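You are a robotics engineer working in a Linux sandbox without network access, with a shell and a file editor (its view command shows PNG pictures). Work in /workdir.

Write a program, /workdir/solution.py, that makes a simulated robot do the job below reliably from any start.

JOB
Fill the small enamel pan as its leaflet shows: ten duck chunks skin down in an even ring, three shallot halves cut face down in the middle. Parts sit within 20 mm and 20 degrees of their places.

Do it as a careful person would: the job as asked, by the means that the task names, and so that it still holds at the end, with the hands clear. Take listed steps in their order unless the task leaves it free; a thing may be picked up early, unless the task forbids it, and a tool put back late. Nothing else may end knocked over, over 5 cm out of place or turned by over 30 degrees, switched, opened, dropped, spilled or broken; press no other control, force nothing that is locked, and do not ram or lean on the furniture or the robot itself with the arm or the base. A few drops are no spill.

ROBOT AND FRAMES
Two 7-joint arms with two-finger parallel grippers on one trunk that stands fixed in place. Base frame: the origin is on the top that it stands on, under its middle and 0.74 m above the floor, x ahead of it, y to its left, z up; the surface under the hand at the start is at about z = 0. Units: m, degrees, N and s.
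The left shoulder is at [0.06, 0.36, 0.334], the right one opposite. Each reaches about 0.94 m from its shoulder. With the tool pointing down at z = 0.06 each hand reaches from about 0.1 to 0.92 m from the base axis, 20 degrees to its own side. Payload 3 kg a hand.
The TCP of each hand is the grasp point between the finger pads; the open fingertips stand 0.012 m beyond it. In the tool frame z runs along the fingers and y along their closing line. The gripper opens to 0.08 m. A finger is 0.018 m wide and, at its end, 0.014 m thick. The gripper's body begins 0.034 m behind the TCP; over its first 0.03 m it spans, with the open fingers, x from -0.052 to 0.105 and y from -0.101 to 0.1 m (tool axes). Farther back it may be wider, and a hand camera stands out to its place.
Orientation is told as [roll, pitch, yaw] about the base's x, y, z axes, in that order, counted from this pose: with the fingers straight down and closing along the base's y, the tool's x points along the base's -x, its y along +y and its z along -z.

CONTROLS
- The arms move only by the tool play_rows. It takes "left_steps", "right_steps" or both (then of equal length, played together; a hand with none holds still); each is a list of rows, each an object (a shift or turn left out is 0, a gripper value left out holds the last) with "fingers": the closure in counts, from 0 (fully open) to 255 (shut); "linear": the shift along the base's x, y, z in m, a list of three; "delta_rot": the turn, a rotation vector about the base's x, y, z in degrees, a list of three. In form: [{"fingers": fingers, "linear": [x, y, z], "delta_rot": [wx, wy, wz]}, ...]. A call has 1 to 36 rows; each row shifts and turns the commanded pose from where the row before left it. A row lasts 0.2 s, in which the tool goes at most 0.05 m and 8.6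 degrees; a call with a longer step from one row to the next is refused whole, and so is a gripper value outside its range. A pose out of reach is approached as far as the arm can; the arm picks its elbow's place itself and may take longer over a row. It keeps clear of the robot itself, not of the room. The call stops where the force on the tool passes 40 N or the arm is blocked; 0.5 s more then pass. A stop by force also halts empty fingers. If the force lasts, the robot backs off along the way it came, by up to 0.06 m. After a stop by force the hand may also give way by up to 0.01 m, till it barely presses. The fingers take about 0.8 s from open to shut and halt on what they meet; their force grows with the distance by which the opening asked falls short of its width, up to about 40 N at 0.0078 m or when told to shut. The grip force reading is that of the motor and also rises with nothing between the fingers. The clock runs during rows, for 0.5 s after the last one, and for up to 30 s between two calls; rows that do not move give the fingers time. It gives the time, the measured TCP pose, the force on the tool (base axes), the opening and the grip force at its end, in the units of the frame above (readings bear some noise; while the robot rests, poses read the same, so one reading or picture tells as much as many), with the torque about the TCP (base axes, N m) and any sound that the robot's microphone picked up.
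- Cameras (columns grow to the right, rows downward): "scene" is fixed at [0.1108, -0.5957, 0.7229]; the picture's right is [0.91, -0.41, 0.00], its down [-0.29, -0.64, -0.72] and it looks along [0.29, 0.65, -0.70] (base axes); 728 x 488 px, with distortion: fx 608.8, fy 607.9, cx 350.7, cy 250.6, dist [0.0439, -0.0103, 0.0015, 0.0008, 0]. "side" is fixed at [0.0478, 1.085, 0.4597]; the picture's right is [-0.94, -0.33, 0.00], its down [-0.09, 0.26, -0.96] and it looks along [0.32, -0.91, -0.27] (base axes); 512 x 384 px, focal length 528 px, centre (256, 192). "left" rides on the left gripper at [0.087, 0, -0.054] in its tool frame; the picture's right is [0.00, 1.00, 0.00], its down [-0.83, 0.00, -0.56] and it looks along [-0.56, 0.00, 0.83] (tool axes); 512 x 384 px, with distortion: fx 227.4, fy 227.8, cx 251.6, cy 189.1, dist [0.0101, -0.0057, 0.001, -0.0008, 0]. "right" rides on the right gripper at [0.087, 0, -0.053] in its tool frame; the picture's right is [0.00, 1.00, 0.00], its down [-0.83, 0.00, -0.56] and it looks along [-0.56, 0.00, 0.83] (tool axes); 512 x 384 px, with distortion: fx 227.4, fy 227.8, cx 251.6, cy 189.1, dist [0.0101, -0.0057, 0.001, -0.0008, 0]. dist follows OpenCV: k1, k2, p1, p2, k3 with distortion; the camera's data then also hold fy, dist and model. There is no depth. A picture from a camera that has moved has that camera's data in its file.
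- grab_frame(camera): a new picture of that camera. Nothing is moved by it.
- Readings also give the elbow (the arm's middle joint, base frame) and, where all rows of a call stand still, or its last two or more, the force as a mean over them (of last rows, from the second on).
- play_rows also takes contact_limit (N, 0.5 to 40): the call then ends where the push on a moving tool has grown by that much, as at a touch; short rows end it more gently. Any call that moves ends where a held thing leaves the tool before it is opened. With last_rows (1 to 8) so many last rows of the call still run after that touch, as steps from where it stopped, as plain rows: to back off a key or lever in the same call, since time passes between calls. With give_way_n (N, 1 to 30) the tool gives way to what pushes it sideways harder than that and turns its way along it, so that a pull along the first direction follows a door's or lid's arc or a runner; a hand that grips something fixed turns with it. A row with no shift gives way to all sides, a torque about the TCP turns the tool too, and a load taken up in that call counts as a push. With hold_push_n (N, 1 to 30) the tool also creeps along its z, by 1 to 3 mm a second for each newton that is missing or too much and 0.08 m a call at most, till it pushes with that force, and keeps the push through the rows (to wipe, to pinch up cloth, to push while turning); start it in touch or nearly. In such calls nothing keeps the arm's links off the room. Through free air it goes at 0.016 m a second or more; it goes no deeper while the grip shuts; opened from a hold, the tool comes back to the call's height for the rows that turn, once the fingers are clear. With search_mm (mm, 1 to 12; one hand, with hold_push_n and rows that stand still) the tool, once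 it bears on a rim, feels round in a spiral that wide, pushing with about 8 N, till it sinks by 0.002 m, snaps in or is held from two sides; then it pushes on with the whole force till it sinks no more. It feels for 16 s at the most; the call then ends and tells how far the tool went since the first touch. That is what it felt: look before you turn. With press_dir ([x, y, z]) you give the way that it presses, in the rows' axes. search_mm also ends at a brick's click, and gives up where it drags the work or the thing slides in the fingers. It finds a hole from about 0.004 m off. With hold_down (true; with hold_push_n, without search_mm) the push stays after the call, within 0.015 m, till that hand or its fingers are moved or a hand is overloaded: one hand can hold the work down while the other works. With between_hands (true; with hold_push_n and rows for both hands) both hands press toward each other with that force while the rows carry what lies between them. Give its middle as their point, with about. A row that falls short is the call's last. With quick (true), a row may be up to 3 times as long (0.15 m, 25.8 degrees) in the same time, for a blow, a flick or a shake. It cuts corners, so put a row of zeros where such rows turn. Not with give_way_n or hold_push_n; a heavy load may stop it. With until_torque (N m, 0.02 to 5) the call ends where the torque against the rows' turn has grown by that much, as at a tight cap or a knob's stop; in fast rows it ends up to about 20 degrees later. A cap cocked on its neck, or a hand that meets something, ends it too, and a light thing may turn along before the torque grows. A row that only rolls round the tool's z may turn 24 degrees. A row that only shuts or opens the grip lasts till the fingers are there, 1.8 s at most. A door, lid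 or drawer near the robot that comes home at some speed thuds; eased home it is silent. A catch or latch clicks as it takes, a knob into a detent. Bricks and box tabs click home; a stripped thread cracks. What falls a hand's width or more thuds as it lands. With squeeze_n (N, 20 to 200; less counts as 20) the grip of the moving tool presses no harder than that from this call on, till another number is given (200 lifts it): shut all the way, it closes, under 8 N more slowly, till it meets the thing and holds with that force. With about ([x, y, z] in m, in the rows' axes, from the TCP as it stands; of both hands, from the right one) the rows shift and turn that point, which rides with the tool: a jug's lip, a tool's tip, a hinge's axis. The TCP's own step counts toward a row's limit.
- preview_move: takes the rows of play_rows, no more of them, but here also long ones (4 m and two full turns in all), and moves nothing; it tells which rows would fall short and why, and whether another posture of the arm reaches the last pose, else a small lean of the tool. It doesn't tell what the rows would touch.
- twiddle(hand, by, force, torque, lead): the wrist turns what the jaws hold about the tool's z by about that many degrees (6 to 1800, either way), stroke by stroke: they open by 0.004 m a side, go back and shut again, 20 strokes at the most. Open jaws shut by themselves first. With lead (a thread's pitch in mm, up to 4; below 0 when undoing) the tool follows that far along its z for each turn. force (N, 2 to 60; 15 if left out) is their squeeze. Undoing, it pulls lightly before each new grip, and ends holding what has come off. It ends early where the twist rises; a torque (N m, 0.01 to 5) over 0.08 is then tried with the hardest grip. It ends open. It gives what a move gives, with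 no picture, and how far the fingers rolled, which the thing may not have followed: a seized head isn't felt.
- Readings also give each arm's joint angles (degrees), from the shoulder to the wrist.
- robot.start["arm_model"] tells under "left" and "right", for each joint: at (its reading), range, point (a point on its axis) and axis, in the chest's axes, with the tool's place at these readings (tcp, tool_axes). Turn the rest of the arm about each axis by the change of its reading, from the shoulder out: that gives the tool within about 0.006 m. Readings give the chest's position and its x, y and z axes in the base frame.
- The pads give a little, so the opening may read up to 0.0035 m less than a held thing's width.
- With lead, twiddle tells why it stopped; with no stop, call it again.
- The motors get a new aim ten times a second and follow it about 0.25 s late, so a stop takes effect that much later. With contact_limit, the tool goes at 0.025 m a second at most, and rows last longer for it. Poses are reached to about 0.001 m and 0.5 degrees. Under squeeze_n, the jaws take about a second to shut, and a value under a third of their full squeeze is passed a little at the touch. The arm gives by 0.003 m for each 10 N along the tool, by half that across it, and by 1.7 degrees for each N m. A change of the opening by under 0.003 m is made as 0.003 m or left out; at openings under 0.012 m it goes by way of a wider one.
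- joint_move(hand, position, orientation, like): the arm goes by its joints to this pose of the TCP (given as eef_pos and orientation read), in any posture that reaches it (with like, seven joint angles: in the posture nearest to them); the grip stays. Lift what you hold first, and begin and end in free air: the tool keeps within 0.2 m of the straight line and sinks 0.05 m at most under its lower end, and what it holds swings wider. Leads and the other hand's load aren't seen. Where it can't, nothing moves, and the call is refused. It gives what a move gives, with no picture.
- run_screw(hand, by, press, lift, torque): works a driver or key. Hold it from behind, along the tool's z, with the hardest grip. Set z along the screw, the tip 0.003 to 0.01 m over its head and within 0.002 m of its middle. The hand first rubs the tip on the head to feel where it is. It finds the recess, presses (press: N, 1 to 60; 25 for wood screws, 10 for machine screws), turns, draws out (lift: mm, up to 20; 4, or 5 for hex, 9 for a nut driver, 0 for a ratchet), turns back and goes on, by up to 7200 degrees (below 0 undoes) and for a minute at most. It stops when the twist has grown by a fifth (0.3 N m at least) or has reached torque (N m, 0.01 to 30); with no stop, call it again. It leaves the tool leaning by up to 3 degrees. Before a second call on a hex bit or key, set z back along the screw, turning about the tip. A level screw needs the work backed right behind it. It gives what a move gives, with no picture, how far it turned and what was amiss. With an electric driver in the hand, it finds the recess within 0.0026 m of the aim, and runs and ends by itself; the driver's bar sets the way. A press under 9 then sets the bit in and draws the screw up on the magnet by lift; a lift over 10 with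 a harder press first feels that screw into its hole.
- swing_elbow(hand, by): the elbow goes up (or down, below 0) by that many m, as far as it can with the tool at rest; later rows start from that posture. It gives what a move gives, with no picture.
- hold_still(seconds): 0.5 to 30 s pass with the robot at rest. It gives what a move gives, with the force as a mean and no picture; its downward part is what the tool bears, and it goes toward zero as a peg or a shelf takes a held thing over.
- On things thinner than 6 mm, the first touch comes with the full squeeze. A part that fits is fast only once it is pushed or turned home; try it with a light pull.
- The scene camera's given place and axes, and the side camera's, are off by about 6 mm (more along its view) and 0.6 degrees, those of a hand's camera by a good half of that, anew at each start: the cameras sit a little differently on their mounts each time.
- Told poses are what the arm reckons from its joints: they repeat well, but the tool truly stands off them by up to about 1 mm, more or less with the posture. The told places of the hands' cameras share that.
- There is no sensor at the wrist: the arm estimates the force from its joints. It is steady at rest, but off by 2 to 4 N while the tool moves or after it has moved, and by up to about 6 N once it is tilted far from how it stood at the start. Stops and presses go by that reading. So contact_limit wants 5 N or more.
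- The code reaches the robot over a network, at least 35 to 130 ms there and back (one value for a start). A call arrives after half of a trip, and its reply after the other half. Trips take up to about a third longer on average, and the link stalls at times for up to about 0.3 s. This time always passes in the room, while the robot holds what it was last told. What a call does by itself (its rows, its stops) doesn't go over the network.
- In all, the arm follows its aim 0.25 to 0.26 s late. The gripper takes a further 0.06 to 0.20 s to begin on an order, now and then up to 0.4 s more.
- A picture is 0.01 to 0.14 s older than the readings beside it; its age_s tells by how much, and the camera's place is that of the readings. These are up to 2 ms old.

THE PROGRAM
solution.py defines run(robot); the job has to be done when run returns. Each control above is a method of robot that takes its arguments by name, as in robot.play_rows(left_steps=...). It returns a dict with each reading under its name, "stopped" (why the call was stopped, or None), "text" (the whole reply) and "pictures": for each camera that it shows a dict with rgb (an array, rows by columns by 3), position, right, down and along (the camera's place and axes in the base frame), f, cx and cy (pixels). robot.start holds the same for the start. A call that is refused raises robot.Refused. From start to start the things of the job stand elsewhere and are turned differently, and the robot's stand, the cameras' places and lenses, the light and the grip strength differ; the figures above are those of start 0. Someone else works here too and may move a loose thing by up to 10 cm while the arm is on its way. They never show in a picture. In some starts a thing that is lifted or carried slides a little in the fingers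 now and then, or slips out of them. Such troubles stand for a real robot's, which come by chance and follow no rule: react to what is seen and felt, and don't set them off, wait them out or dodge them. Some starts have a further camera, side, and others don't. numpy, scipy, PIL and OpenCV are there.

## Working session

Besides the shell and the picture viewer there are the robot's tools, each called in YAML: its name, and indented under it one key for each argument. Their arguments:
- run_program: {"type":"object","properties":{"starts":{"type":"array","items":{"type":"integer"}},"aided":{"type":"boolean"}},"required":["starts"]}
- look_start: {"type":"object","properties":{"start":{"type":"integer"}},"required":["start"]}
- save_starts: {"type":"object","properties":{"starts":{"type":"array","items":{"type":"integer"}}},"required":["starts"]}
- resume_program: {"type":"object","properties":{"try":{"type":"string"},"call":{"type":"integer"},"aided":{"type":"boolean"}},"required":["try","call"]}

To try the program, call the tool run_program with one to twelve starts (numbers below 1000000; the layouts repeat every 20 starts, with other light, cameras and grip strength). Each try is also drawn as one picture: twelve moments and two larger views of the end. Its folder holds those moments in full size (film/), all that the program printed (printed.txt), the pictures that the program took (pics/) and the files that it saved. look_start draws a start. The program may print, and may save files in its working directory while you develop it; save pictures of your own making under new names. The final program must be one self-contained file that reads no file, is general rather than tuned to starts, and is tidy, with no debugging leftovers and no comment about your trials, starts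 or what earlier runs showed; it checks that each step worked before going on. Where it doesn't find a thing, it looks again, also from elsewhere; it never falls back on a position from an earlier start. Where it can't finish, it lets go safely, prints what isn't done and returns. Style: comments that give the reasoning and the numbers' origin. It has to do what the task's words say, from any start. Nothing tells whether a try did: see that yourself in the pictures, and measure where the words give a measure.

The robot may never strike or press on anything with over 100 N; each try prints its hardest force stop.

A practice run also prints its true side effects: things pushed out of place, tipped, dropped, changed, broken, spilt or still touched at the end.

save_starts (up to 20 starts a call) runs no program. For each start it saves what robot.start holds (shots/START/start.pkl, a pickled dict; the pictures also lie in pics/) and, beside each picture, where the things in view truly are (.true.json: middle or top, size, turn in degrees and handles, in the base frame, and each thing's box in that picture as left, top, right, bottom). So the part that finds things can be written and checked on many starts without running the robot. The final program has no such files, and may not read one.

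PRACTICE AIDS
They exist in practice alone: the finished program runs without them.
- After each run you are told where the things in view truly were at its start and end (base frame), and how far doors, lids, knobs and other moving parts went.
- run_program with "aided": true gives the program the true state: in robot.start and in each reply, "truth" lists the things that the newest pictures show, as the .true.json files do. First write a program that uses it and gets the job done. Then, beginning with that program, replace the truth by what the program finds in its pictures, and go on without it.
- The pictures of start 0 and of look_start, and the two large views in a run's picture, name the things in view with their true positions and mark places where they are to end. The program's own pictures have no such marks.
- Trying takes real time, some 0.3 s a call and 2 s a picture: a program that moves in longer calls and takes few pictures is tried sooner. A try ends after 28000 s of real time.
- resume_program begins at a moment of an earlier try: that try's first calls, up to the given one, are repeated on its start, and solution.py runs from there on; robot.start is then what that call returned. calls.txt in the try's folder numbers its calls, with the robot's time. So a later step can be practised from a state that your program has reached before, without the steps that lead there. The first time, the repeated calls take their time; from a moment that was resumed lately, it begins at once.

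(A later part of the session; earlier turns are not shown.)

```bash
cd /workdir && ls && wc -l src/*.py dev/*.py && cat src/a_head.py src/b_view.py src/c_pan.py
```

```text
dev
pics
runs
shots
solution.py
src
start0
   39 src/a_head.py
   81 src/b_view.py
  119 src/c_pan.py
   84 src/d_room.py
   23 src/e_part.py
  125 src/f_arm.py
  127 src/g_scene.py
  101 src/h_plan.py
  149 src/i_job.py
   10 dev/aided.py
    9 dev/cam.py
   41 dev/data.py
   49 dev/hooks.py
   25 dev/kin.py
   13 dev/mont.py
   52 dev/plib.py
   23 dev/survey_probe.py
 1070 total
"""Fill the enamel pan as its leaflet shows: three shallot halves, then ten duck chunks."""
import itertools
from dataclasses import dataclass

import cv2
import numpy as np
from scipy import ndimage
from scipy.optimize import least_squares, linear_sum_assignment, minimize
from scipy.spatial import ConvexHull
from scipy.spatial.transform import Rotation

UP = np.array([0.0, 0.0, 1.0])
TOOL_DOWN = np.diag([-1.0, 1.0, -1.0])


def turn(rotvec):
    return Rotation.from_rotvec(rotvec).as_matrix()


def turn_z(degrees):
    c, s = np.cos(np.radians(degrees)), np.sin(np.radians(degrees))
    return np.array([[c, -s, 0], [s, c, 0], [0, 0, 1.0]])


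def turn_y(degrees):
    c, s = np.cos(np.radians(degrees)), np.sin(np.radians(degrees))
    return np.array([[c, 0, s], [0, 1.0, 0], [-s, 0, c]])


def heading(degrees):
    return turn_z(degrees)[:, 0]


def bearing(v):
    return np.degrees(np.arctan2(v[1], v[0]))


def wrap(degrees, period=360):
    return (degrees + period / 2) % period - period / 2


class View:
    """One picture of a hand camera, with the geometry to go between pixels and the base frame."""

    def __init__(self, picture, opening, mount=np.zeros(6)):
        self.rgb = np.ascontiguousarray(picture["rgb"])
        self.told_place = np.array(picture["position"], float)
        self.told_axes = np.column_stack([picture[k] for k in ("right", "down", "along")])
        self.focal = np.array([picture["f"], picture.get("fy", picture["f"])])
        self.middle = np.array([picture["cx"], picture["cy"]])
        self.dist = np.array(picture.get("dist", np.zeros(5)), float)
        self.remount(mount)
        self.open = self.unblocked(opening)

    def remount(self, mount):
        """mount: the camera's true shift (m) and turn (rad) from its told pose, in its own axes."""
        self.place = self.told_place + self.told_axes @ mount[:3]
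        self.axes = self.told_axes @ turn(mount[3:])

    def pixels(self, local):
        depth = np.maximum(local[..., 2], 1e-3)
        x, y = np.clip(local[..., 0] / depth, -2, 2), np.clip(local[..., 1] / depth, -2, 2)
        k1, k2, p1, p2, _ = self.dist
        r2 = np.minimum(x * x + y * y, 2.5)
        gain = 1 + k1 * r2 + k2 * r2 * r2
        bent = np.stack([x * gain + 2 * p1 * x * y + p2 * (r2 + 2 * x * x),
                         y * gain + p1 * (r2 + 2 * y * y) + 2 * p2 * x * y], -1)
        return bent * self.focal + self.middle

    def project(self, points):
        return self.pixels((points - self.place) @ self.axes)

    def matrix(self):
        return np.array([[self.focal[0], 0, self.middle[0]], [0, self.focal[1], self.middle[1]], [0, 0, 1]])

    def local_rays(self, pixels):
        flat = cv2.undistortPoints(np.asarray(pixels, float).reshape(-1, 1, 2), self.matrix(), self.dist)[:, 0]
        rays = np.column_stack([flat, np.ones(len(flat))])
        return rays / np.linalg.norm(rays, axis=1, keepdims=True)

    def on_plane(self, pixels, z):
        rays = self.local_rays(pixels) @ self.axes.T
        return self.place + rays * ((z - self.place[2]) / np.minimum(rays[:, 2:], -1e-3))

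    def unblocked(self, opening):
        """1 where the camera sees past palm, fingers and what they hold, with room for the mount's error."""
        mask = np.ones(self.rgb.shape[:2], np.uint8)
        camera = np.array([0.087, 0, -0.054])
        axes = np.array([[0, 1, 0], [-0.829, 0, -0.559], [-0.559, 0, 0.829]]).T
        solids = [box_skin((-0.02, -0.1, -0.06), (0.02, 0.1, -0.034), 1)]
        for side, ends in itertools.product((1, -1), ((0.012, -0.004), (-0.004, -0.022), (-0.022, -0.034))):
            solids.append((np.vstack([finger_section(z) for z in ends]) + (0, opening / 2, 0)) * (1, side, 1))
        if opening < 0.035:
            solids.append(box_skin((-0.018, -0.016, -0.008), (0.018, 0.016, 0.024), 1))
        for points in solids:
            padded = (points[:, None] + box_skin([-0.004] * 3, [0.004] * 3, 1)).reshape(-1, 3)
            cv2.fillConvexPoly(mask, cv2.convexHull(self.pixels((padded - camera) @ axes).astype(np.int32)), 0)
        return mask

    def sample(self, image, points):
        """The image's values at a grid of base points (rows, columns, 3); 0 outside the picture."""
        where = self.project(points).astype(np.float32)
        return cv2.remap(image, where, None, cv2.INTER_LINEAR)


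def finger_section(z):
    """Points round a shut finger at the tool's z. It is 14.5 mm thick at the pad and slants out above it."""
    inner, outer, half = (np.interp(z, (-0.022, -0.004), ends) for ends in ((0.009, 1e-6), (0.026, 0.0145), (0.0105, 0.009)))
    return np.array([(x, y, z) for x in np.linspace(-half, half, 4) for y in np.linspace(inner, outer, 3)])


def box_skin(low, high, step):
    counts = np.ceil(np.subtract(high, low) / step).astype(int) + 1
    points = np.array(list(itertools.product(*map(np.linspace, low, high, counts))))
    return points[np.any(np.isclose(points, low) | np.isclose(points, high), axis=1)]


def plane_grid(low, high, step, z):
    x, y = np.meshgrid(np.arange(low[0], high[0], step), np.arange(low[1], high[1], step), indexing="ij")
    return np.stack([x, y, np.full_like(x, z)], -1)


# The pan: a black bead round the rim, and a white handle on either side.
RIM_RADIUS, RIM_Z, BEAD = 0.1165, 0.0425, 0.0022
HANDLE_Z = 0.038
HANDLE_LINE = np.array([(0.120, 0.038), (0.128, 0.034), (0.136, 0.029), (0.141, 0.018), (0.141, 0.006)])
HANDLE_LINE = np.vstack([HANDLE_LINE, HANDLE_LINE[::-1] * (1, -1)])
MOUNT_SPREAD = np.array([0.003] * 3 + [0.006] * 3)  # the hand cameras' stated error, m and rad
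TOP_LOW, TOP_HIGH = np.array([0.0, -0.56]), np.array([0.76, 0.56])  # the part of the top that is watched
CELL = 0.002
GRID = plane_grid(TOP_LOW, TOP_HIGH, CELL, 0.0)
AROUND = plane_grid((-0.16, -0.16), (0.161, 0.161), CELL, 0.0)  # a kernel wide enough for pan or board


def spot_pan(views):
    """The pan's middle to a few mm: where a circle of the rim's size goes from bright to dark."""
    slopes = 0
    for view in views:
        level = np.log(view.sample(view.rgb[..., 1], GRID + RIM_Z * UP) + np.float32(20))
        seen = cv2.erode(view.sample(view.open, GRID + RIM_Z * UP), np.ones((5, 5), np.uint8))
        slope = np.stack(np.gradient(level)) * seen
        slopes = slopes + slope / np.maximum(np.hypot(*slope), 0.25)
    disc = cv2.GaussianBlur(np.float32(np.linalg.norm(AROUND, axis=2) < RIM_RADIUS - BEAD), (0, 0), 1)
    votes = sum(cv2.filter2D(slope, -1, inward, borderType=cv2.BORDER_CONSTANT)
                for slope, inward in zip(slopes, np.gradient(disc)))
    return GRID[np.unravel_index(np.argmax(votes), votes.shape)][:2]


def rim_rays(view, middle):
    """Rays, in the camera's axes, to where the enamel meets the bead."""
    angles = np.radians(np.arange(0, 360, 3))
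    outward = np.column_stack([np.cos(angles), np.sin(angles), 0 * angles])
    radii = RIM_RADIUS - BEAD + np.arange(-0.009, 0.009, 0.0003)
    points = np.append(middle, RIM_Z) + outward[:, None] * radii[:, None]
    level = ndimage.gaussian_filter1d(view.sample(view.rgb[..., 1].astype(np.float32), points), 2, axis=1)
    edge = np.argmin(np.gradient(level, axis=1)[:, 8:-8], axis=1) + 8
    rows = np.arange(len(angles))
    good = view.sample(view.open, points).all(axis=1) & (level[rows, edge + 6] < 0.7 * level[rows, edge - 6])
    return view.local_rays(view.project(points[rows, edge][good])) if good.any() else np.zeros((0, 3))


def rim_misses(view, rays, middle):
    """By how much each ray misses grazing the bead on its inner side."""
    rays = rays @ view.axes.T
    hits = (view.place + rays * (RIM_Z - view.place[2]) / rays[:, 2:])[:, :2] - middle
    radius = np.linalg.norm(hits, axis=1)
    slant = np.sum(hits * rays[:, :2], axis=1) / radius / rays[:, 2]
    return (radius - RIM_RADIUS) / np.hypot(1, slant) + BEAD


def find_pan(views, last_yaw):
    """The pan's middle and the bearing of the handle nearer to last_yaw, or None if too little shows."""
    middle = spot_pan(views)
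    for _ in range(2):
        rays = [rim_rays(view, middle) for view in views]
        if sum(map(len, rays)) < 40:
            return None
        fit = least_squares(lambda m: np.concatenate([rim_misses(v, r, m) for v, r in zip(views, rays)]),
                            middle, loss="cauchy", f_scale=0.0007)
        middle = fit.x
    if np.sum(np.abs(fit.fun) < 0.0015) < 36:  # 108 degrees of rim
        return None
    yaws = last_yaw + np.arange(-90, 90, 0.5)
    turns = np.array([turn_z(yaw)[:2, :2] for yaw in np.concatenate([yaws, yaws + 180])])
    side = np.gradient(HANDLE_LINE, axis=0) @ [[0, -1], [1, 0]]
    side *= 0.007 / np.linalg.norm(side, axis=1, keepdims=True)
    ridge = 0
    for view in views:
        levels, seen = [], 1
        for line in (HANDLE_LINE, HANDLE_LINE + side, HANDLE_LINE - side):
            flat = middle + np.einsum("nij,kj->nki", turns, line)
            points = np.concatenate([flat, np.full(flat.shape[:2] + (1,), HANDLE_Z)], -1)
            levels.append(np.log(view.sample(view.rgb[..., 2], points) + 20.0))  # wood has little blue
            seen = seen * view.sample(view.open, points)
        ridge = ridge + np.mean(np.clip(levels[0] - np.maximum(levels[1], levels[2]), 0, 1) * seen, axis=1)
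    ridge = ndimage.gaussian_filter1d(ridge.reshape(2, -1).sum(axis=0), 2, mode="wrap")
    return middle, (yaws[np.argmax(ridge)] if ridge.max() > 0.25 else None)


def calibrate(views):
    """One camera's mount: rays to what two pictures share must meet, and the rim must have its size."""
    low, high, step = np.array([0.05, -0.5]), np.array([0.7, 0.5]), 0.001
    grid = plane_grid(low, high, step, 0.01)
    sift, found = cv2.SIFT_create(1500, contrastThreshold=0.015), []
    for view in views:
        # Laid flat on the top, all pictures show a feature at one size and turn.
        flat = view.sample(cv2.cvtColor(view.rgb, cv2.COLOR_RGB2GRAY), grid)
        mask = cv2.erode(view.sample(view.open, grid), np.ones((9, 9), np.uint8))
        keys, marks = sift.detectAndCompute(flat, mask)
        spots = np.array([key.pt[::-1] for key in keys]) * step + low
        pixels = view.project(np.column_stack([spots, np.full(len(spots), 0.01)]))
        found.append((spots, np.array([key.angle for key in keys]), marks, view.local_rays(pixels)))
    pairs = []
    for i, j in itertools.combinations(range(len(views)), 2):
        (spots_i, turns_i, marks_i, rays_i), (spots_j, turns_j, marks_j, rays_j) = found[i], found[j]
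        alike = (np.linalg.norm(spots_i[:, None] - spots_j, axis=2) < 0.05) & (
            np.abs(wrap(turns_i[:, None] - turns_j)) < 25)
        kept = [(m[0].queryIdx, m[0].trainIdx)
                for m in cv2.BFMatcher().knnMatch(marks_i, marks_j, k=2, mask=alike.astype(np.uint8))
                if len(m) == 2 and m[0].distance < min(0.7 * m[1].distance, 250)]
        if kept:
            a, b = np.array(kept).T
            pairs.append((views[i], rays_i[a], views[j], rays_j[b]))

    def misses(x):
        """In units of their expected size: 0.7 mm, a pixel at the survey's distance."""
        for view in views:
            view.remount(x[:6] * MOUNT_SPREAD)
        gaps = [rim_misses(view, rays, middle + x[6:] / 1000) for view, rays in zip(views, rims)]
        for one, rays_one, two, rays_two in pairs:
            across = np.cross(rays_one @ one.axes.T, rays_two @ two.axes.T)
            gaps.append(across @ (two.place - one.place) / np.linalg.norm(across, axis=1))
        return np.concatenate([x[:6], np.concatenate(gaps) / 0.0007])

    middle, x = spot_pan(views), np.zeros(8)
    for loss in ("soft_l1", "cauchy"):
        rims = [rim_rays(view, middle + x[6:] / 1000) for view in views]
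        x = least_squares(misses, x, loss=loss).x
    return x[:6] * MOUNT_SPREAD, np.mean(np.abs(misses(x)) < 2)
```

```bash
cd /workdir && cat src/d_room.py src/e_part.py src/f_arm.py src/g_scene.py
```

```text
CEILING = 0.28  # above all that stands on the top; the leaflets are 0.265 m high
BOARD_HALF, BOARD_Z = np.array([0.14, 0.054]), 0.01


def on_board(points, board, margin=0.0):
    middle, yaw = board
    return np.all(np.abs((points[..., :2] - middle) @ turn_z(yaw)[:2, :2]) < BOARD_HALF - margin, axis=-1)


def find_boards(views):
    """The two boards as (middle, yaw). In light or shade, walnut's hue lies 15 degrees under the top's."""
    walnut, seen = 0, 0.5
    for view in views:
        red, green, blue = np.moveaxis(view.sample(cv2.blur(view.rgb, (3, 3)), GRID + BOARD_Z * UP) * 1.0, 2, 0)
        hue = np.degrees(np.arctan2(green - blue, red - green))
        free = view.sample(view.open, GRID + BOARD_Z * UP)
        wooden = (free > 0) & (red > 1.15 * green) & (green > blue)
        walnut = walnut + wooden * np.exp(-0.5 * ((hue - np.median(hue[wooden]) + 16) / 6) ** 2)
        seen = seen + free
    yaws, votes = np.arange(-90, 90, 2.0), []
    for yaw in yaws:
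        inside, near = on_board(AROUND, (0, yaw)), on_board(AROUND, (0, yaw), -0.012)
        votes.append(cv2.filter2D(np.float32(walnut / seen), -1, 2.0 * inside - near, borderType=cv2.BORDER_CONSTANT))
    votes, boards = np.array(votes), []
    for _ in range(2):
        k, i, j = np.unravel_index(np.argmax(votes), votes.shape)
        boards.append((GRID[i, j, :2], yaws[k]))
        votes[:, on_board(GRID, boards[-1], -0.05)] = 0
    return boards


def texture(view):
    """The picture's fine pattern at unit contrast, undistorted, with a fourth channel for 'seen'."""
    matrix = view.matrix()
    smaller = np.array([[0.75, 0, -0.125], [0, 0.75, -0.125], [0, 0, 1]]) @ matrix
    maps = cv2.initUndistortRectifyMap(matrix, view.dist, None, smaller, (384, 288), cv2.CV_32FC1)
    level = cv2.remap(cv2.GaussianBlur(np.log(view.rgb + np.float32(20)), (0, 0), 0.8), *maps, cv2.INTER_LINEAR)
    seen = cv2.erode(cv2.remap(view.open, *maps, cv2.INTER_NEAREST), np.ones((5, 5), np.uint8), borderValue=0)
    fine = level - cv2.GaussianBlur(level, (0, 0), 2.5)
    fine /= np.sqrt(cv2.GaussianBlur(np.sum(fine ** 2, axis=2), (0, 0), 2) + 0.015 ** 2)[..., None]
    return smaller @ view.axes.T, np.dstack([fine * seen[..., None], seen.astype(np.float32)])


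def stereo_heights(views):
    """A height map of all that stands on the top; what no two pictures see through counts as solid."""
    lenses, patterns = zip(*map(texture, views))
    back = cv2.WARP_INVERSE_MAP

    def from_plane(i, z):
        x, y, top = views[i].place
        return lenses[i] @ [[1, 0, -x], [0, 1, -y], [0, 0, z - top]]

    # Each pixel's height is the level at which its pattern best matches the nearest other pictures.
    surfaces = []
    for i, view in enumerate(views):
        spans = np.array([np.linalg.norm(other.place - view.place) for other in views])
        nearest = [j for j in np.argsort(spans) if spans[j] > 0.03][:6]
        best, surface = np.full((2, 288, 384), 0.2, np.float32)
        for z in view.place[2] - 1 / np.linspace(1 / (view.place[2] + 0.008), 1 / 0.14, 64):
            to_plane = np.linalg.inv(from_plane(i, z))
            others = sum(cv2.warpPerspective(patterns[j], from_plane(j, z) @ to_plane, (384, 288),
                                             flags=cv2.INTER_LINEAR | back) for j in nearest)
            match = cv2.transform(others * patterns[i], np.array([[1.0, 1, 1, 0]]))
            match = cv2.GaussianBlur(match, (0, 0), 2) / (others[..., 3] + 1.5)
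            surface[match > best] = z
            best = np.maximum(best, match)
        surfaces.append(np.where(best > 0.2, surface, np.float32(9)))

    # From the ceiling down, a column ends at its first solid cell or after its last free one.
    from_cells = [[0, CELL, TOP_LOW[0]], [CELL, 0, TOP_LOW[1]], [0, 0, 1]]
    heights, ended = np.full(GRID.shape[:2], CEILING, np.float32), np.zeros(GRID.shape[:2], bool)
    for z in np.arange(CEILING, 0, -0.003):
        free, solid = np.zeros((2,) + heights.shape, np.uint8)
        for i, surface in enumerate(surfaces):
            if z < views[i].place[2] - 0.05:
                seen = cv2.warpPerspective(surface, from_plane(i, z) @ from_cells, heights.shape[::-1],
                                           flags=cv2.INTER_NEAREST | back, borderValue=9)
                free += seen < z - 0.003
                solid += np.abs(seen - z) <= 0.003
        ended |= (solid >= 3) & (solid >= free)
        heights[~ended & (free >= 2) & (free > solid)] = z - 0.003
    return cv2.medianBlur(heights, 5)


# Half sizes. A chunk's axes run along it, across it and from its skin to its meat; a shallot half's
# last axis runs from its cut face to its dome.
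HALF = {"chunk": np.array([0.0155, 0.012, 0.013]), "shallot": np.array([0.0165, 0.0165, 0.010])}
WANTED = {"shallot": 3, "chunk": 10}


@dataclass(eq=False)
class Part:
    kind: str
    centre: np.ndarray
    axes: np.ndarray
    views: tuple = ()  # the best pictures of it since it last moved

    def half_height(self, turned=np.eye(3)):
        upward = np.abs((turned @ self.axes)[..., 2, :])
        if self.kind == "shallot":
            return np.hypot(upward[..., 0], upward[..., 1]) * HALF["shallot"][0] + upward[..., 2] * HALF["shallot"][2]
        return upward @ HALF["chunk"]

    def face_down(self):
        return self.axes[2, 2] > 0.9


# A pose is [x, y, z, yaw, pitch]. The fingers close level, across the heading that yaw gives; a
# positive pitch leans the hand toward that heading, and at 34 degrees its camera looks straight down.
def tool_axes(poses):
    return Rotation.from_euler("ZY", poses[..., 3:], degrees=True).as_matrix() @ TOOL_DOWN


def raised(pose, z):
    return np.array([pose[0], pose[1], max(pose[2], z), pose[3], pose[4]])


def between(start, end, shift, angle):
    """Evenly spaced poses after start up to end, at most shift (m) and angle (degrees) apart."""
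    count = max(np.linalg.norm((end - start)[:3]) / shift, np.linalg.norm((end - start)[3:]) / angle, 1)
    return np.linspace(start, end, int(np.ceil(count)) + 1)[1:]


def unit(v):
    return v / np.linalg.norm(v, axis=-1, keepdims=True)


class Setback(Exception):
    """A step did not go as planned; the scene has to be looked at again."""


class Arm:
    def __init__(self, robot, name):
        self.robot, self.name = robot, name
        self.side = 1 if name == "left" else -1
        self.shoulder = np.add(robot.start["chest position"], robot.start["arm_model"][name]["point"][0])
        self.rest = np.array([0.36, 0.58 * self.side, 0.42, 30 * self.side, 0])  # high and well aside
        self.mount = np.zeros(6)
        self.read(robot.start)

    def read(self, reply):
        angles = reply[self.name + "_orientation"]
        self.axes = Rotation.from_euler("xyz", angles, degrees=True).as_matrix() @ TOOL_DOWN
        self.width = reply[self.name + "_width"]
        self.force = np.array(reply[self.name + "_ft_force"])
        # The joints tell which of the full turns the yaw is in, so that it is unwound the right way.
        j1, _, j3, _, j5, j6, j7 = reply[self.name + "_joint angles"]
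        wound = self.side * (j7 - j1 - j3 + j5 * np.cos(np.radians(j6)))
        self.pose = np.array([*reply[self.name + "_eef_pos"], wound + wrap(angles[2] - wound), angles[1]])

    def wrist(self, poses):
        """Where joints 5 and 6 cross: 0.207 m behind the TCP and 0.088 m aside, by the arm's model."""
        back = -tool_axes(poses)[..., 2]
        flange = poses[:, :3] + 0.207 * back
        inward = (self.shoulder - flange) * [1, 1, 0]
        return flange + 0.088 * unit(inward - back * np.sum(inward * back, axis=1, keepdims=True))

    def twist(self, poses):
        """How far joint 7 is from the middle of its range, -209 to 119 degrees."""
        return poses[:, 3] - bearing((self.wrist(poses) - self.shoulder).T) + 45 * self.side

    def unwound(self, poses):
        """The same poses, each with its yaw in the full turn that suits joint 7."""
        twist = self.twist(poses)
        return poses + np.outer(wrap(twist) - twist, [0, 0, 0, 1, 0])

    def strain(self, poses):
        """0 for an easy posture, about 1 where the arm is folded, stretched, wound up or at its dead point."""
        line, back = self.shoulder - self.wrist(poses), -tool_axes(poses)[..., 2]
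        span, inward = np.linalg.norm(line, axis=1), unit(line * [1, 1, 0])
        # With the elbow up, upper arm (0.327 m) and forearm (0.393 m, cranked by 12 degrees) make a triangle.
        corner = np.arccos(np.clip((0.393 ** 2 + span ** 2 - 0.327 ** 2) / (2 * 0.393 * span), -1, 1))
        forearm = np.degrees(np.arcsin(line[:, 2] / span) + corner) + 12
        bend = 90 - forearm - np.degrees(np.arctan2(np.sum(back * inward, axis=1), back[:, 2]))
        sideways = np.degrees(np.arcsin(np.abs(np.cross(inward, back)[:, 2])))
        # With the hand in line with the forearm, a lean to the side swings the elbow far out.
        excess = [(0.29 - span) / 0.07, (span - 0.64) / 0.04, (np.abs(self.twist(poses)) - 130) / 25,
                  (10 - bend) / 25, (sideways - np.maximum(bend, 0) - 8) / 25]
        return np.sum(np.maximum(excess, 0) ** 2, axis=0)

    def rows(self, path, shift, angle):
        """Rows along a path, with a still row at each corner, as the arm follows a quarter second late."""
        rows, pose, axes = [], self.pose, self.axes
        for corner in path:
            for step in between(pose, corner, shift, angle):
                turned = Rotation.from_matrix(tool_axes(step) @ axes.T).as_rotvec(degrees=True)
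                rows.append({"linear": (step - pose)[:3].tolist(), "delta_rot": turned.tolist()})
                pose, axes = step, tool_axes(step)
            rows.append({"linear": [0.0, 0.0, 0.0]})
        return rows

    def play(self, rows, **options):
        """Plays rows, 36 to a call, and tells why they were stopped, or None."""
        for first in range(0, len(rows), 36):
            reply = self.robot.play_rows(**{self.name + "_steps": rows[first:first + 36]}, **options)
            self.read(reply)
            if reply["stopped"]:
                return reply["stopped"]
        return None

    def move(self, *path):
        stopped = self.play(self.rows(path, 0.035, 7))
        miss = self.pose - path[-1]
        if stopped or np.linalg.norm(miss[:3]) > 0.005 or np.linalg.norm(miss[3:]) > 3:
            raise Setback(f"the {self.name} hand did not arrive ({stopped})")

    def lower(self, pose):
        """Goes down by feel, slowly for the last centimetre, and tells by how much a touch cut it short."""
        for goal, shift in ((pose + [0, 0, 0.01, 0, 0], 0.005), (pose, 0.002)):
            if self.pose[2] > goal[2] and self.play(self.rows([goal], shift, 3), contact_limit=7):
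                break
        return self.pose[2] - pose[2]

    def reaches(self, path):
        rows = [row for row in self.rows(path, 0.2, 50) if "delta_rot" in row]
        try:
            return "every row is in reach" in self.robot.preview_move(**{self.name + "_steps": rows})["text"]
        except self.robot.Refused:
            return False

    def open(self, opening):
        self.play([{"fingers": int(round(255 * (1 - opening / 0.08)))}, {"linear": [0.0, 0.0, 0.0]}])

    def shut(self):
        """Grips with the least force that the jaws offer, and tells the width held."""
        self.play([{"fingers": 255}, {"linear": [0.0, 0.0, 0.0]}], squeeze_n=20)
        return self.width

    def look(self):
        return View(self.robot.grab_frame(camera=self.name)["pictures"][self.name], self.width, self.mount)


# The pan from its middle outward, as radius and height: the floor, its rounded edge, the wall, the bead.
FLOOR_Z = 0.005
PAN_PROFILE = np.array([(0.100, FLOOR_Z), (0.108, 0.008), (0.1145, 0.045), (0.119, 0.045)])
# The leaflet's view from above, scaled by the pan: radius and bearings from the far handle. Both radii
# are taken in by 3 to 4 mm, which leaves a finger equal room inside and outside the ring.
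LAYOUT = {"shallot": (0.0245, np.arange(0, 360, 120)), "chunk": (0.0725, np.arange(18, 360, 36))}


def disc(radius):
    size = 2 * round(radius / CELL) + 1
    return cv2.getStructuringElement(cv2.MORPH_ELLIPSE, (size, size))


def cells(points):
    index = np.rint((points[..., :2] - TOP_LOW) / CELL).astype(int)
    return np.clip(index[..., 0], 0, GRID.shape[0] - 1), np.clip(index[..., 1], 0, GRID.shape[1] - 1)


class Scene:
    """What is known of the top: pan, boards and parts by their shapes, all else as a height map."""

    def __init__(self, pan, pan_yaw, boards):
        self.pan, self.pan_yaw, self.boards = pan, pan_yaw, boards
        self.parts, self.clutter = [], np.zeros(GRID.shape[:2])

    def in_pan(self, points, margin=0.0):
        return np.linalg.norm(points[..., :2] - self.pan, axis=-1) < RIM_RADIUS + margin

    def handles(self, margin=0.0):
        local = np.abs((GRID[..., :2] - self.pan) @ turn_z(self.pan_yaw)[:2, :2])
        return (local[..., 0] < 0.148 + margin) & (local[..., 1] < 0.042 + margin) & ~self.in_pan(GRID)

    def ground(self, points):
        """The height of the top, a board or the pan's floor under the points."""
        boarded = np.any([on_board(points, board) for board in self.boards], axis=0)
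        return np.where(self.in_pan(points), FLOOR_Z, boarded * BOARD_Z)

    def take_clutter(self, heights):
        """Keeps what pan, boards and parts do not explain; stereo draws things about 1 cm too wide."""
        known = self.in_pan(GRID, 0.016) | self.handles(0.014)
        for part in self.parts:
            known |= (np.linalg.norm((GRID - part.centre)[..., :2], axis=2) < 0.034) & (heights < part.centre[2] + 0.03)
        known |= heights < cv2.dilate(self.ground(GRID), disc(0.01)) + 0.011
        self.clutter = cv2.morphologyEx(np.where(known, 0, heights), cv2.MORPH_OPEN, disc(0.004))

    def heights(self, without=None):
        radius = np.linalg.norm(GRID[..., :2] - self.pan, axis=2)
        heights = np.max([self.clutter, self.ground(GRID), np.interp(radius, *PAN_PROFILE.T, right=0),
                          self.handles() * (HANDLE_Z + 0.004)], axis=0)
        for part in self.parts:
            if part is without:
                continue
            offset, rise = (GRID - part.centre)[..., :2], part.half_height()
            if part.kind == "shallot" and part.face_down():
                dome = 1 - np.sum(offset ** 2, axis=2) / HALF["shallot"][0] ** 2
                top = np.where(dome > 0, part.centre[2] - rise + 2 * rise * np.sqrt(np.abs(dome)), 0)
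            else:
                top = np.all(np.abs(offset @ part.axes[:2]) < HALF[part.kind], axis=2) * (part.centre[2] + rise)
            heights = np.maximum(heights, top)
        return heights

    def places(self, kind):
        """Each place's middle and its bearing from the pan's middle."""
        radius, bearings = LAYOUT[kind]
        return [(self.pan + radius * heading(self.pan_yaw + b)[:2], self.pan_yaw + b) for b in bearings]

    def seated(self, part, shift=0.010, angle=11):
        """Whether a part sits in a place; by default within about half of what the job allows."""
        if not part.face_down() or part.centre[2] > FLOOR_Z + part.half_height() + 0.008:
            return False
        return any(np.linalg.norm(part.centre[:2] - middle) < shift
                   and (part.kind == "shallot" or abs(wrap(bearing(part.axes[:, 1]) - outward, 180)) < angle)
                   for middle, outward in self.places(part.kind))

    def move_pan(self, middle, yaw):
        """What lies in the pan goes along with it."""
        turned = turn_z(yaw - self.pan_yaw)
        for part in self.parts:
            if self.in_pan(part.centre):
                part.centre = np.append(middle, 0) + turned @ (part.centre - np.append(self.pan, 0))
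                part.axes, part.views = turned @ part.axes, ()
        self.pan, self.pan_yaw = middle, yaw


# The hand in the tool frame, as the pictures show it: the palm, the block behind it, the camera with its
# bracket, and balls (middle, radius) for the flange, its plug and the last joint.
FINGERS = np.vstack([finger_section(z) * (1, side, 1) for z in np.linspace(0.012, -0.034, 13) for side in (1, -1)])
PALM = np.vstack([box_skin(*box, 0.01) for box in (
    ((-0.020, -0.101, -0.110), (0.020, 0.101, -0.034)), ((-0.052, -0.018, -0.085), (-0.020, 0.018, -0.040)),
    ((0.072, -0.014, -0.085), (0.094, 0.014, -0.044)), ((0.094, -0.014, -0.080), (0.108, 0.014, -0.054)),
    ((0.020, -0.010, -0.100), (0.072, 0.010, -0.075)))])
WRIST = np.array([(0, 0, -0.13, 0.048), (0, 0, -0.17, 0.048), (0, 0, -0.207, 0.06),
                  (0, 0.06, -0.14, 0.03), (0, -0.06, -0.14, 0.03)])
GAPS_WANTED = np.array([0.004, 0.008, 0.02])  # fingers, palm, wrist: the farther from the TCP, the less sure
LEVELS = np.concatenate([np.arange(0, 0.0799, CELL), np.arange(0.08, 0.4, 0.01)])


class Clearance:
    """The distance from any point to a height map's things, below zero inside them."""

    def __init__(self, heights):
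        self.heights, layers, gap = heights, [], -CELL
        for z, rise in zip(LEVELS, np.diff(LEVELS, prepend=-CELL)):
            solid = np.uint8(heights > z)
            outside, inside = (cv2.distanceTransform(m, cv2.DIST_L2, 3) * CELL - CELL / 2 for m in (1 - solid, solid))
            gap = np.where(solid, np.maximum(z - heights, -inside), np.minimum(outside, gap + rise))
            layers.append(np.float32(gap))
        self.layers = np.array(layers)

    def at(self, points):
        level = np.rint(np.interp(points[..., 2], LEVELS, np.arange(len(LEVELS)))).astype(int)
        return self.layers[(level, *cells(points))] + points[..., 2] - LEVELS[level]

    def gaps(self, arm, poses, openings):
        """For each pose, the least distance of the fingers, the palm and the wrist from things."""
        axes, tcp = np.swapaxes(tool_axes(poses), 1, 2), poses[:, None, :3]
        fingers = FINGERS + np.sign(FINGERS) * [0, 0.5, 0] * np.reshape(openings, (-1, 1, 1))
        wrist = np.min(self.at(tcp + WRIST[:, :3] @ axes) - WRIST[:, 3], axis=1)
        return np.column_stack([self.at(tcp + fingers @ axes).min(axis=1), self.at(tcp + PALM @ axes).min(axis=1),
                                np.minimum(wrist, self.at(arm.wrist(poses)) - 0.065)])

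    def cost(self, arm, poses, openings):
        """0 with all the room wanted and an easy posture, about 1 at a touch or a joint's end."""
        lacking = np.maximum(1 - self.gaps(arm, poses, openings) / GAPS_WANTED, 0)
        return np.sum(lacking ** 2, axis=1) + arm.strain(poses)
```

```bash
cd /workdir && cat src/h_plan.py src/i_job.py
```

```text
# A chunk on its edge tips over at 46 degrees, so the hand swings it through 64 and lets it settle.
# The camera bars leans beyond -28 degrees, the block beyond 48.
TIP = 64
LEANS = np.arange(-28, 49, 4)


@dataclass
class Grasp:
    arm: Arm
    part: Part
    pose: np.ndarray
    width: float
    opening: float
    tip: int  # +1 or -1 to tip the part over forward or backward, 0 to keep it as it lies
    to_pan: bool
    cost: float


def ways_to_take(part):
    """Each way as (yaw, width, tip, to_pan, cost), where cost counts the steps that the way wastes."""
    if part.kind == "shallot":
        return [(yaw, 2 * HALF["shallot"][0], 0, True, 0) for yaw in range(0, 360, 15)]
    ways = []
    for axis in np.argsort(np.abs(part.axes[2]))[:2]:
        for yaw in bearing(part.axes[:, axis]) + np.array([-90, 90]):
            width, skin = 2 * HALF["chunk"][axis], -part.axes[:, 2]
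            # The ring leaves room for the fingers only inside and outside, so it goes in held across.
            ready = part.face_down() and axis == 1
            ways.append((yaw, width, 0, ready, 0 if ready else 1.5))
            if not part.face_down() and axis != 2:
                ways += [(yaw, width, tip, False, 0.2) for tip in (1, -1) if tip * skin @ heading(yaw) > -0.5]
    return ways


def grasps(arm, part, room):
    """All grasps of a part by one arm, with their costs."""
    options, poses = [], []
    for (yaw, width, tip, to_pan, waste), lean, play in itertools.product(ways_to_take(part), LEANS, (0.014, 0.007)):
        if not LEANS[0] <= lean + tip * TIP <= LEANS[-1] or (not tip and abs(lean) > 28):
            continue
        pose = np.array([*part.centre, yaw, lean])
        if part.kind == "shallot":
            # The dome is upright only at its foot, so the fingertips go down to 3 mm over the ground.
            fingers = tool_axes(pose)
            pose[:2] -= 0.008 * fingers[:2, 2]
            pose[2] += 0.003 - HALF["shallot"][2] + 0.012 * abs(fingers[2, 2]) + 0.009 * abs(fingers[2, 0])
        else:
            pose[2] += part.half_height() - (0.006 if tip else 0.0035)  # the pads cover its upper two thirds
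        poses.append(pose)
        options.append((width, width + play, tip, to_pan, waste + 0.15 * (play < 0.01) + (not tip) * abs(lean) / 100))
    poses = arm.unwound(np.array(poses))
    costs = room.cost(arm, poses, [option[1] for option in options])
    found = [Grasp(arm, part, pose, *option[:4], option[4] + cost) for pose, option, cost in zip(poses, options, costs)]
    useful = [grasp for grasp in found if grasp.tip or grasp.to_pan]
    return useful if min(grasp.cost for grasp in useful) < 1 else found  # merely moving it aside is a last resort


def targets_in_pan(scene, grasp):
    """Rows of x, y, z, yaw, pitch and cost for every free place of the part's kind."""
    rows, lean = [], grasp.pose[4]
    for middle, outward in scene.places(grasp.part.kind):
        if all(other is grasp.part or np.linalg.norm(other.centre[:2] - middle) > 0.034 for other in scene.parts):
            yaws = outward + (np.array([-90, 90]) if grasp.part.kind == "chunk" else np.arange(0, 360, 15))
            rows += [(*middle, FLOOR_Z, yaw, pitch, abs(pitch - lean) / 100)
                     for yaw in yaws for pitch in {lean, lean / 2, 0}]
    return np.reshape(rows, (-1, 6))


def targets_aside(scene, grasp, room):
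    """Rows as above for level spots with room for a part; food belongs on a board rather than the top."""
    ground = scene.ground(GRID)
    level = cv2.dilate(room.heights, disc(0.026)) < cv2.erode(ground, disc(0.026)) + 0.002
    spots = np.dstack([GRID[..., :2], ground])[::7, ::7][(level & ~scene.in_pan(GRID))[::7, ::7]]
    costs = np.linalg.norm((spots - grasp.part.centre)[:, :2], axis=1) + 1.0 * (spots[:, 2] == 0)
    return np.reshape([(*spots[i], yaw, grasp.pose[4] + grasp.tip * TIP, costs[i])
                       for i in np.argsort(costs)[:110] for yaw in range(0, 360, 20)], (-1, 6))


def releases(scene, grasp, room):
    """The best ways to put a grasped part down, as (cost, pose, the part as it will then lie)."""
    arm, part = grasp.arm, grasp.part
    targets = targets_in_pan(scene, grasp) if grasp.to_pan else targets_aside(scene, grasp, room)
    if not len(targets):
        return []
    poses = arm.unwound(targets[:, :5])
    turned = tool_axes(poses) @ tool_axes(grasp.pose).T
    poses[:, :3] += turned @ (grasp.pose[:3] - part.centre) + np.outer(part.half_height(turned), UP)
    costs = targets[:, 5] + room.cost(arm, poses, grasp.width + 0.005) + np.abs(poses[:, 3] - grasp.pose[3]) / 2000
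    best = np.argsort(costs)[:60]
    if not grasp.to_pan:  # there it has to be taken up again, from above and crosswise
        again = [arm.unwound(targets[best, :5] * [1, 1, 1, 1, 0] + [0, 0, 0.02, swing, 0]) for swing in (-90, 90)]
        costs[best] += np.min([room.cost(arm, pose, 0.044) for pose in again], axis=0)
    found = []
    for i in best[np.argsort(costs[best])]:
        axes = turn_z(poses[i, 3]) @ turn_y(90 * grasp.tip) @ turn_z(-grasp.pose[3]) @ part.axes
        after = Part(part.kind, targets[i, :3] + 0.007 * grasp.tip * heading(poses[i, 3]), axes)
        after.centre[2] += after.half_height()
        found.append((costs[i], poses[i], after))
    return found


# Where each hand looks from: x, y, z, yaw and pitch for the left one, mirrored for the right. The views
# lie about 0.12 m apart for stereo, high over leaflets and tools, and are turned to show the mount's error.
SURVEY = np.array([
    (0.27, 0.33, 0.27, 10, 34), (0.40, 0.33, 0.27, 20, 30), (0.52, 0.32, 0.31, 10, 30), (0.52, 0.19, 0.31, 0, 30),
    (0.52, 0.06, 0.31, 0, 30), (0.45, -0.03, 0.21, 0, 34), (0.45, -0.17, 0.21, -20, 20), (0.36, -0.20, 0.21, -90, 25),
    (0.28, -0.16, 0.22, -150, 25), (0.36, -0.03, 0.20, -60, 25), (0.24, -0.16, 0.21, 0, 34), (0.26, -0.02, 0.21, 0, 34)])
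HIGH = 0.34  # the hand clears everything from here up
HOVER = 0.065  # over a grasp: the part shows above the fingertips, and a held part clears the rim


class Job:
    def __init__(self, robot):
        self.arms = [Arm(robot, "left"), Arm(robot, "right")]
        self.working = None  # the arm that is not at rest
        self.scene = None

    def park(self, arm):
        arm.move(raised(arm.pose, HIGH), arm.rest)
        self.working = None

    def call(self, arm):
        if self.working not in (None, arm):
            self.park(self.working)
        self.working = arm

    def survey(self):
        """Looks over the whole top with both hands and builds the scene anew."""
        views = []
        for arm in sorted(self.arms, key=lambda arm: arm is not self.working):
            self.call(arm)
            path = SURVEY * [1, arm.side, 1, arm.side, 1]
            arm.move(raised(arm.pose, HIGH), raised(path[0], HIGH))
            arm.open(0.08)
            own = []
            for pose in path:
                arm.move(pose)
                own.append(arm.look())
            if self.scene is None:
                arm.mount, _ = calibrate(own)
            views += own
        pan = find_pan(views, self.scene.pan_yaw if self.scene else 0)
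        if pan is None or pan[1] is None:
            raise Setback("the pan was not found")
        scene = Scene(*pan, find_boards(views))
        scene.parts = find_parts(views, scene)
        scene.take_clutter(stereo_heights(views))
        self.scene = scene

    def route(self, arm, start, goal, room):
        """Up, across at the lowest height that leaves 2 cm all round, and down."""
        for z in np.arange(0.08, HIGH, 0.02):
            path = [raised(start, z), raised(goal, z)]
            across = np.vstack([path[0], between(*path, 0.015, 8)])
            if room.gaps(arm, across, 0.05).min() > 0.02:
                break
        return path + [goal]

    def choose(self):
        """The next grasp: shallots before chunks, as on the leaflet, and the one with the most room."""
        scene = self.scene
        loose = [part for part in scene.parts if not scene.seated(part)]
        if any(part.kind == "shallot" for part in loose):
            loose = [part for part in loose if part.kind == "shallot" or scene.in_pan(part.centre)]
        room = Clearance(scene.heights())
        options = [grasp for arm in self.arms for part in loose for grasp in grasps(arm, part, room)]
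        for grasp in options:
            grasp.cost += 0.3 * (grasp.arm is not self.working) - 0.5 * (scene.in_pan(grasp.part.centre) or grasp.to_pan)
        plans, rooms = [], {}
        for count, grasp in enumerate(sorted(options, key=lambda grasp: grasp.cost)):
            best = min((plan[0] for plan in plans), default=np.inf)
            if grasp.cost > best - 0.15 or count > 60 or (count > 10 and best < 1):
                break
            if grasp.part not in rooms:
                rooms[grasp.part] = Clearance(scene.heights(without=grasp.part))
            for cost, pose, _ in releases(scene, grasp, rooms[grasp.part])[:1]:
                plans.append((grasp.cost + cost, grasp, pose))
        for cost, grasp, pose in sorted(plans, key=lambda plan: plan[0]):
            arm = grasp.arm
            self.call(arm)
            above = [raised(p, p[2] + HOVER) for p in (grasp.pose, pose)]
            if arm.reaches(self.route(arm, arm.pose, above[0], room) + [grasp.pose, *above, pose]):
                self.note(cost, grasp, pose, room, rooms[grasp.part])
                return grasp, room
        raise Setback("no part can be taken")

    def pick(self, grasp, room):
        arm, part = grasp.arm, grasp.part
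        arm.move(*self.route(arm, arm.pose, raised(grasp.pose, grasp.pose[2] + HOVER), room))
        arm.open(grasp.opening)
        seen = refind(part, arm.look(), self.scene, 0.012)
        if seen is None:
            raise Setback(f"a {part.kind} is no longer where it was")
        shift, turned = seen.centre - part.centre, Rotation.from_matrix(seen.axes @ part.axes.T).as_rotvec(degrees=True)
        part.centre, part.axes, part.views = seen.centre, seen.axes, seen.views
        if np.linalg.norm(shift) > 0.005 or np.linalg.norm(turned) > 12:
            return False
        grasp.pose = grasp.pose + [*shift, turned[2], 0]
        if arm.lower(grasp.pose) > 0.004:
            raise Setback(f"the hand touched something over a {part.kind}")
        # The pads give by up to 3.5 mm.
        if not -0.006 < arm.shut() - grasp.width < 0.002:
            raise Setback(f"the fingers closed to {arm.width:.4f} m on a {part.kind}")
        self.scene.parts.remove(part)
        return True

    def put(self, grasp):
        arm, scene, held = grasp.arm, self.scene, grasp.arm.width
        room = Clearance(scene.heights())
        _, pose, after = releases(scene, grasp, room)[0]
        above = raised(pose, pose[2] + HOVER)
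        arm.move(*self.route(arm, arm.pose, above, room))
        arm.look()
        short = arm.lower(pose - [0, 0, 0.001, 0, 0])
        self.note('put', short, arm.force, arm.width, held)
        arm.open(arm.width + (0.014 if grasp.tip else 0.007))
        arm.move(raised(above, pose[2] + 0.08))
        arm.open(0.05)
        seen = refind(after, arm.look(), scene, 0.02)
        if seen is None:
            raise Setback(f"a {after.kind} is not where it was put")
        self.note('landed', seen.centre - after.centre, Rotation.from_matrix(seen.axes @ after.axes.T).as_rotvec(degrees=True))
        scene.parts.append(seen)

    def note(self, *a):
        pass

    def work(self):
        for arm in self.arms:
            self.park(arm)
        self.survey()
        for _ in range(40):
            if all(self.scene.seated(part) for part in self.scene.parts):
                break
            try:
                grasp, room = self.choose()
                if self.pick(grasp, room):
                    self.put(grasp)
            except Setback as setback:
                print(setback)
                self.working.open(self.working.width + 0.01)
                self.survey()
        self.survey()
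        self.park(self.working)


def run(robot):
    Job(robot).work()
```

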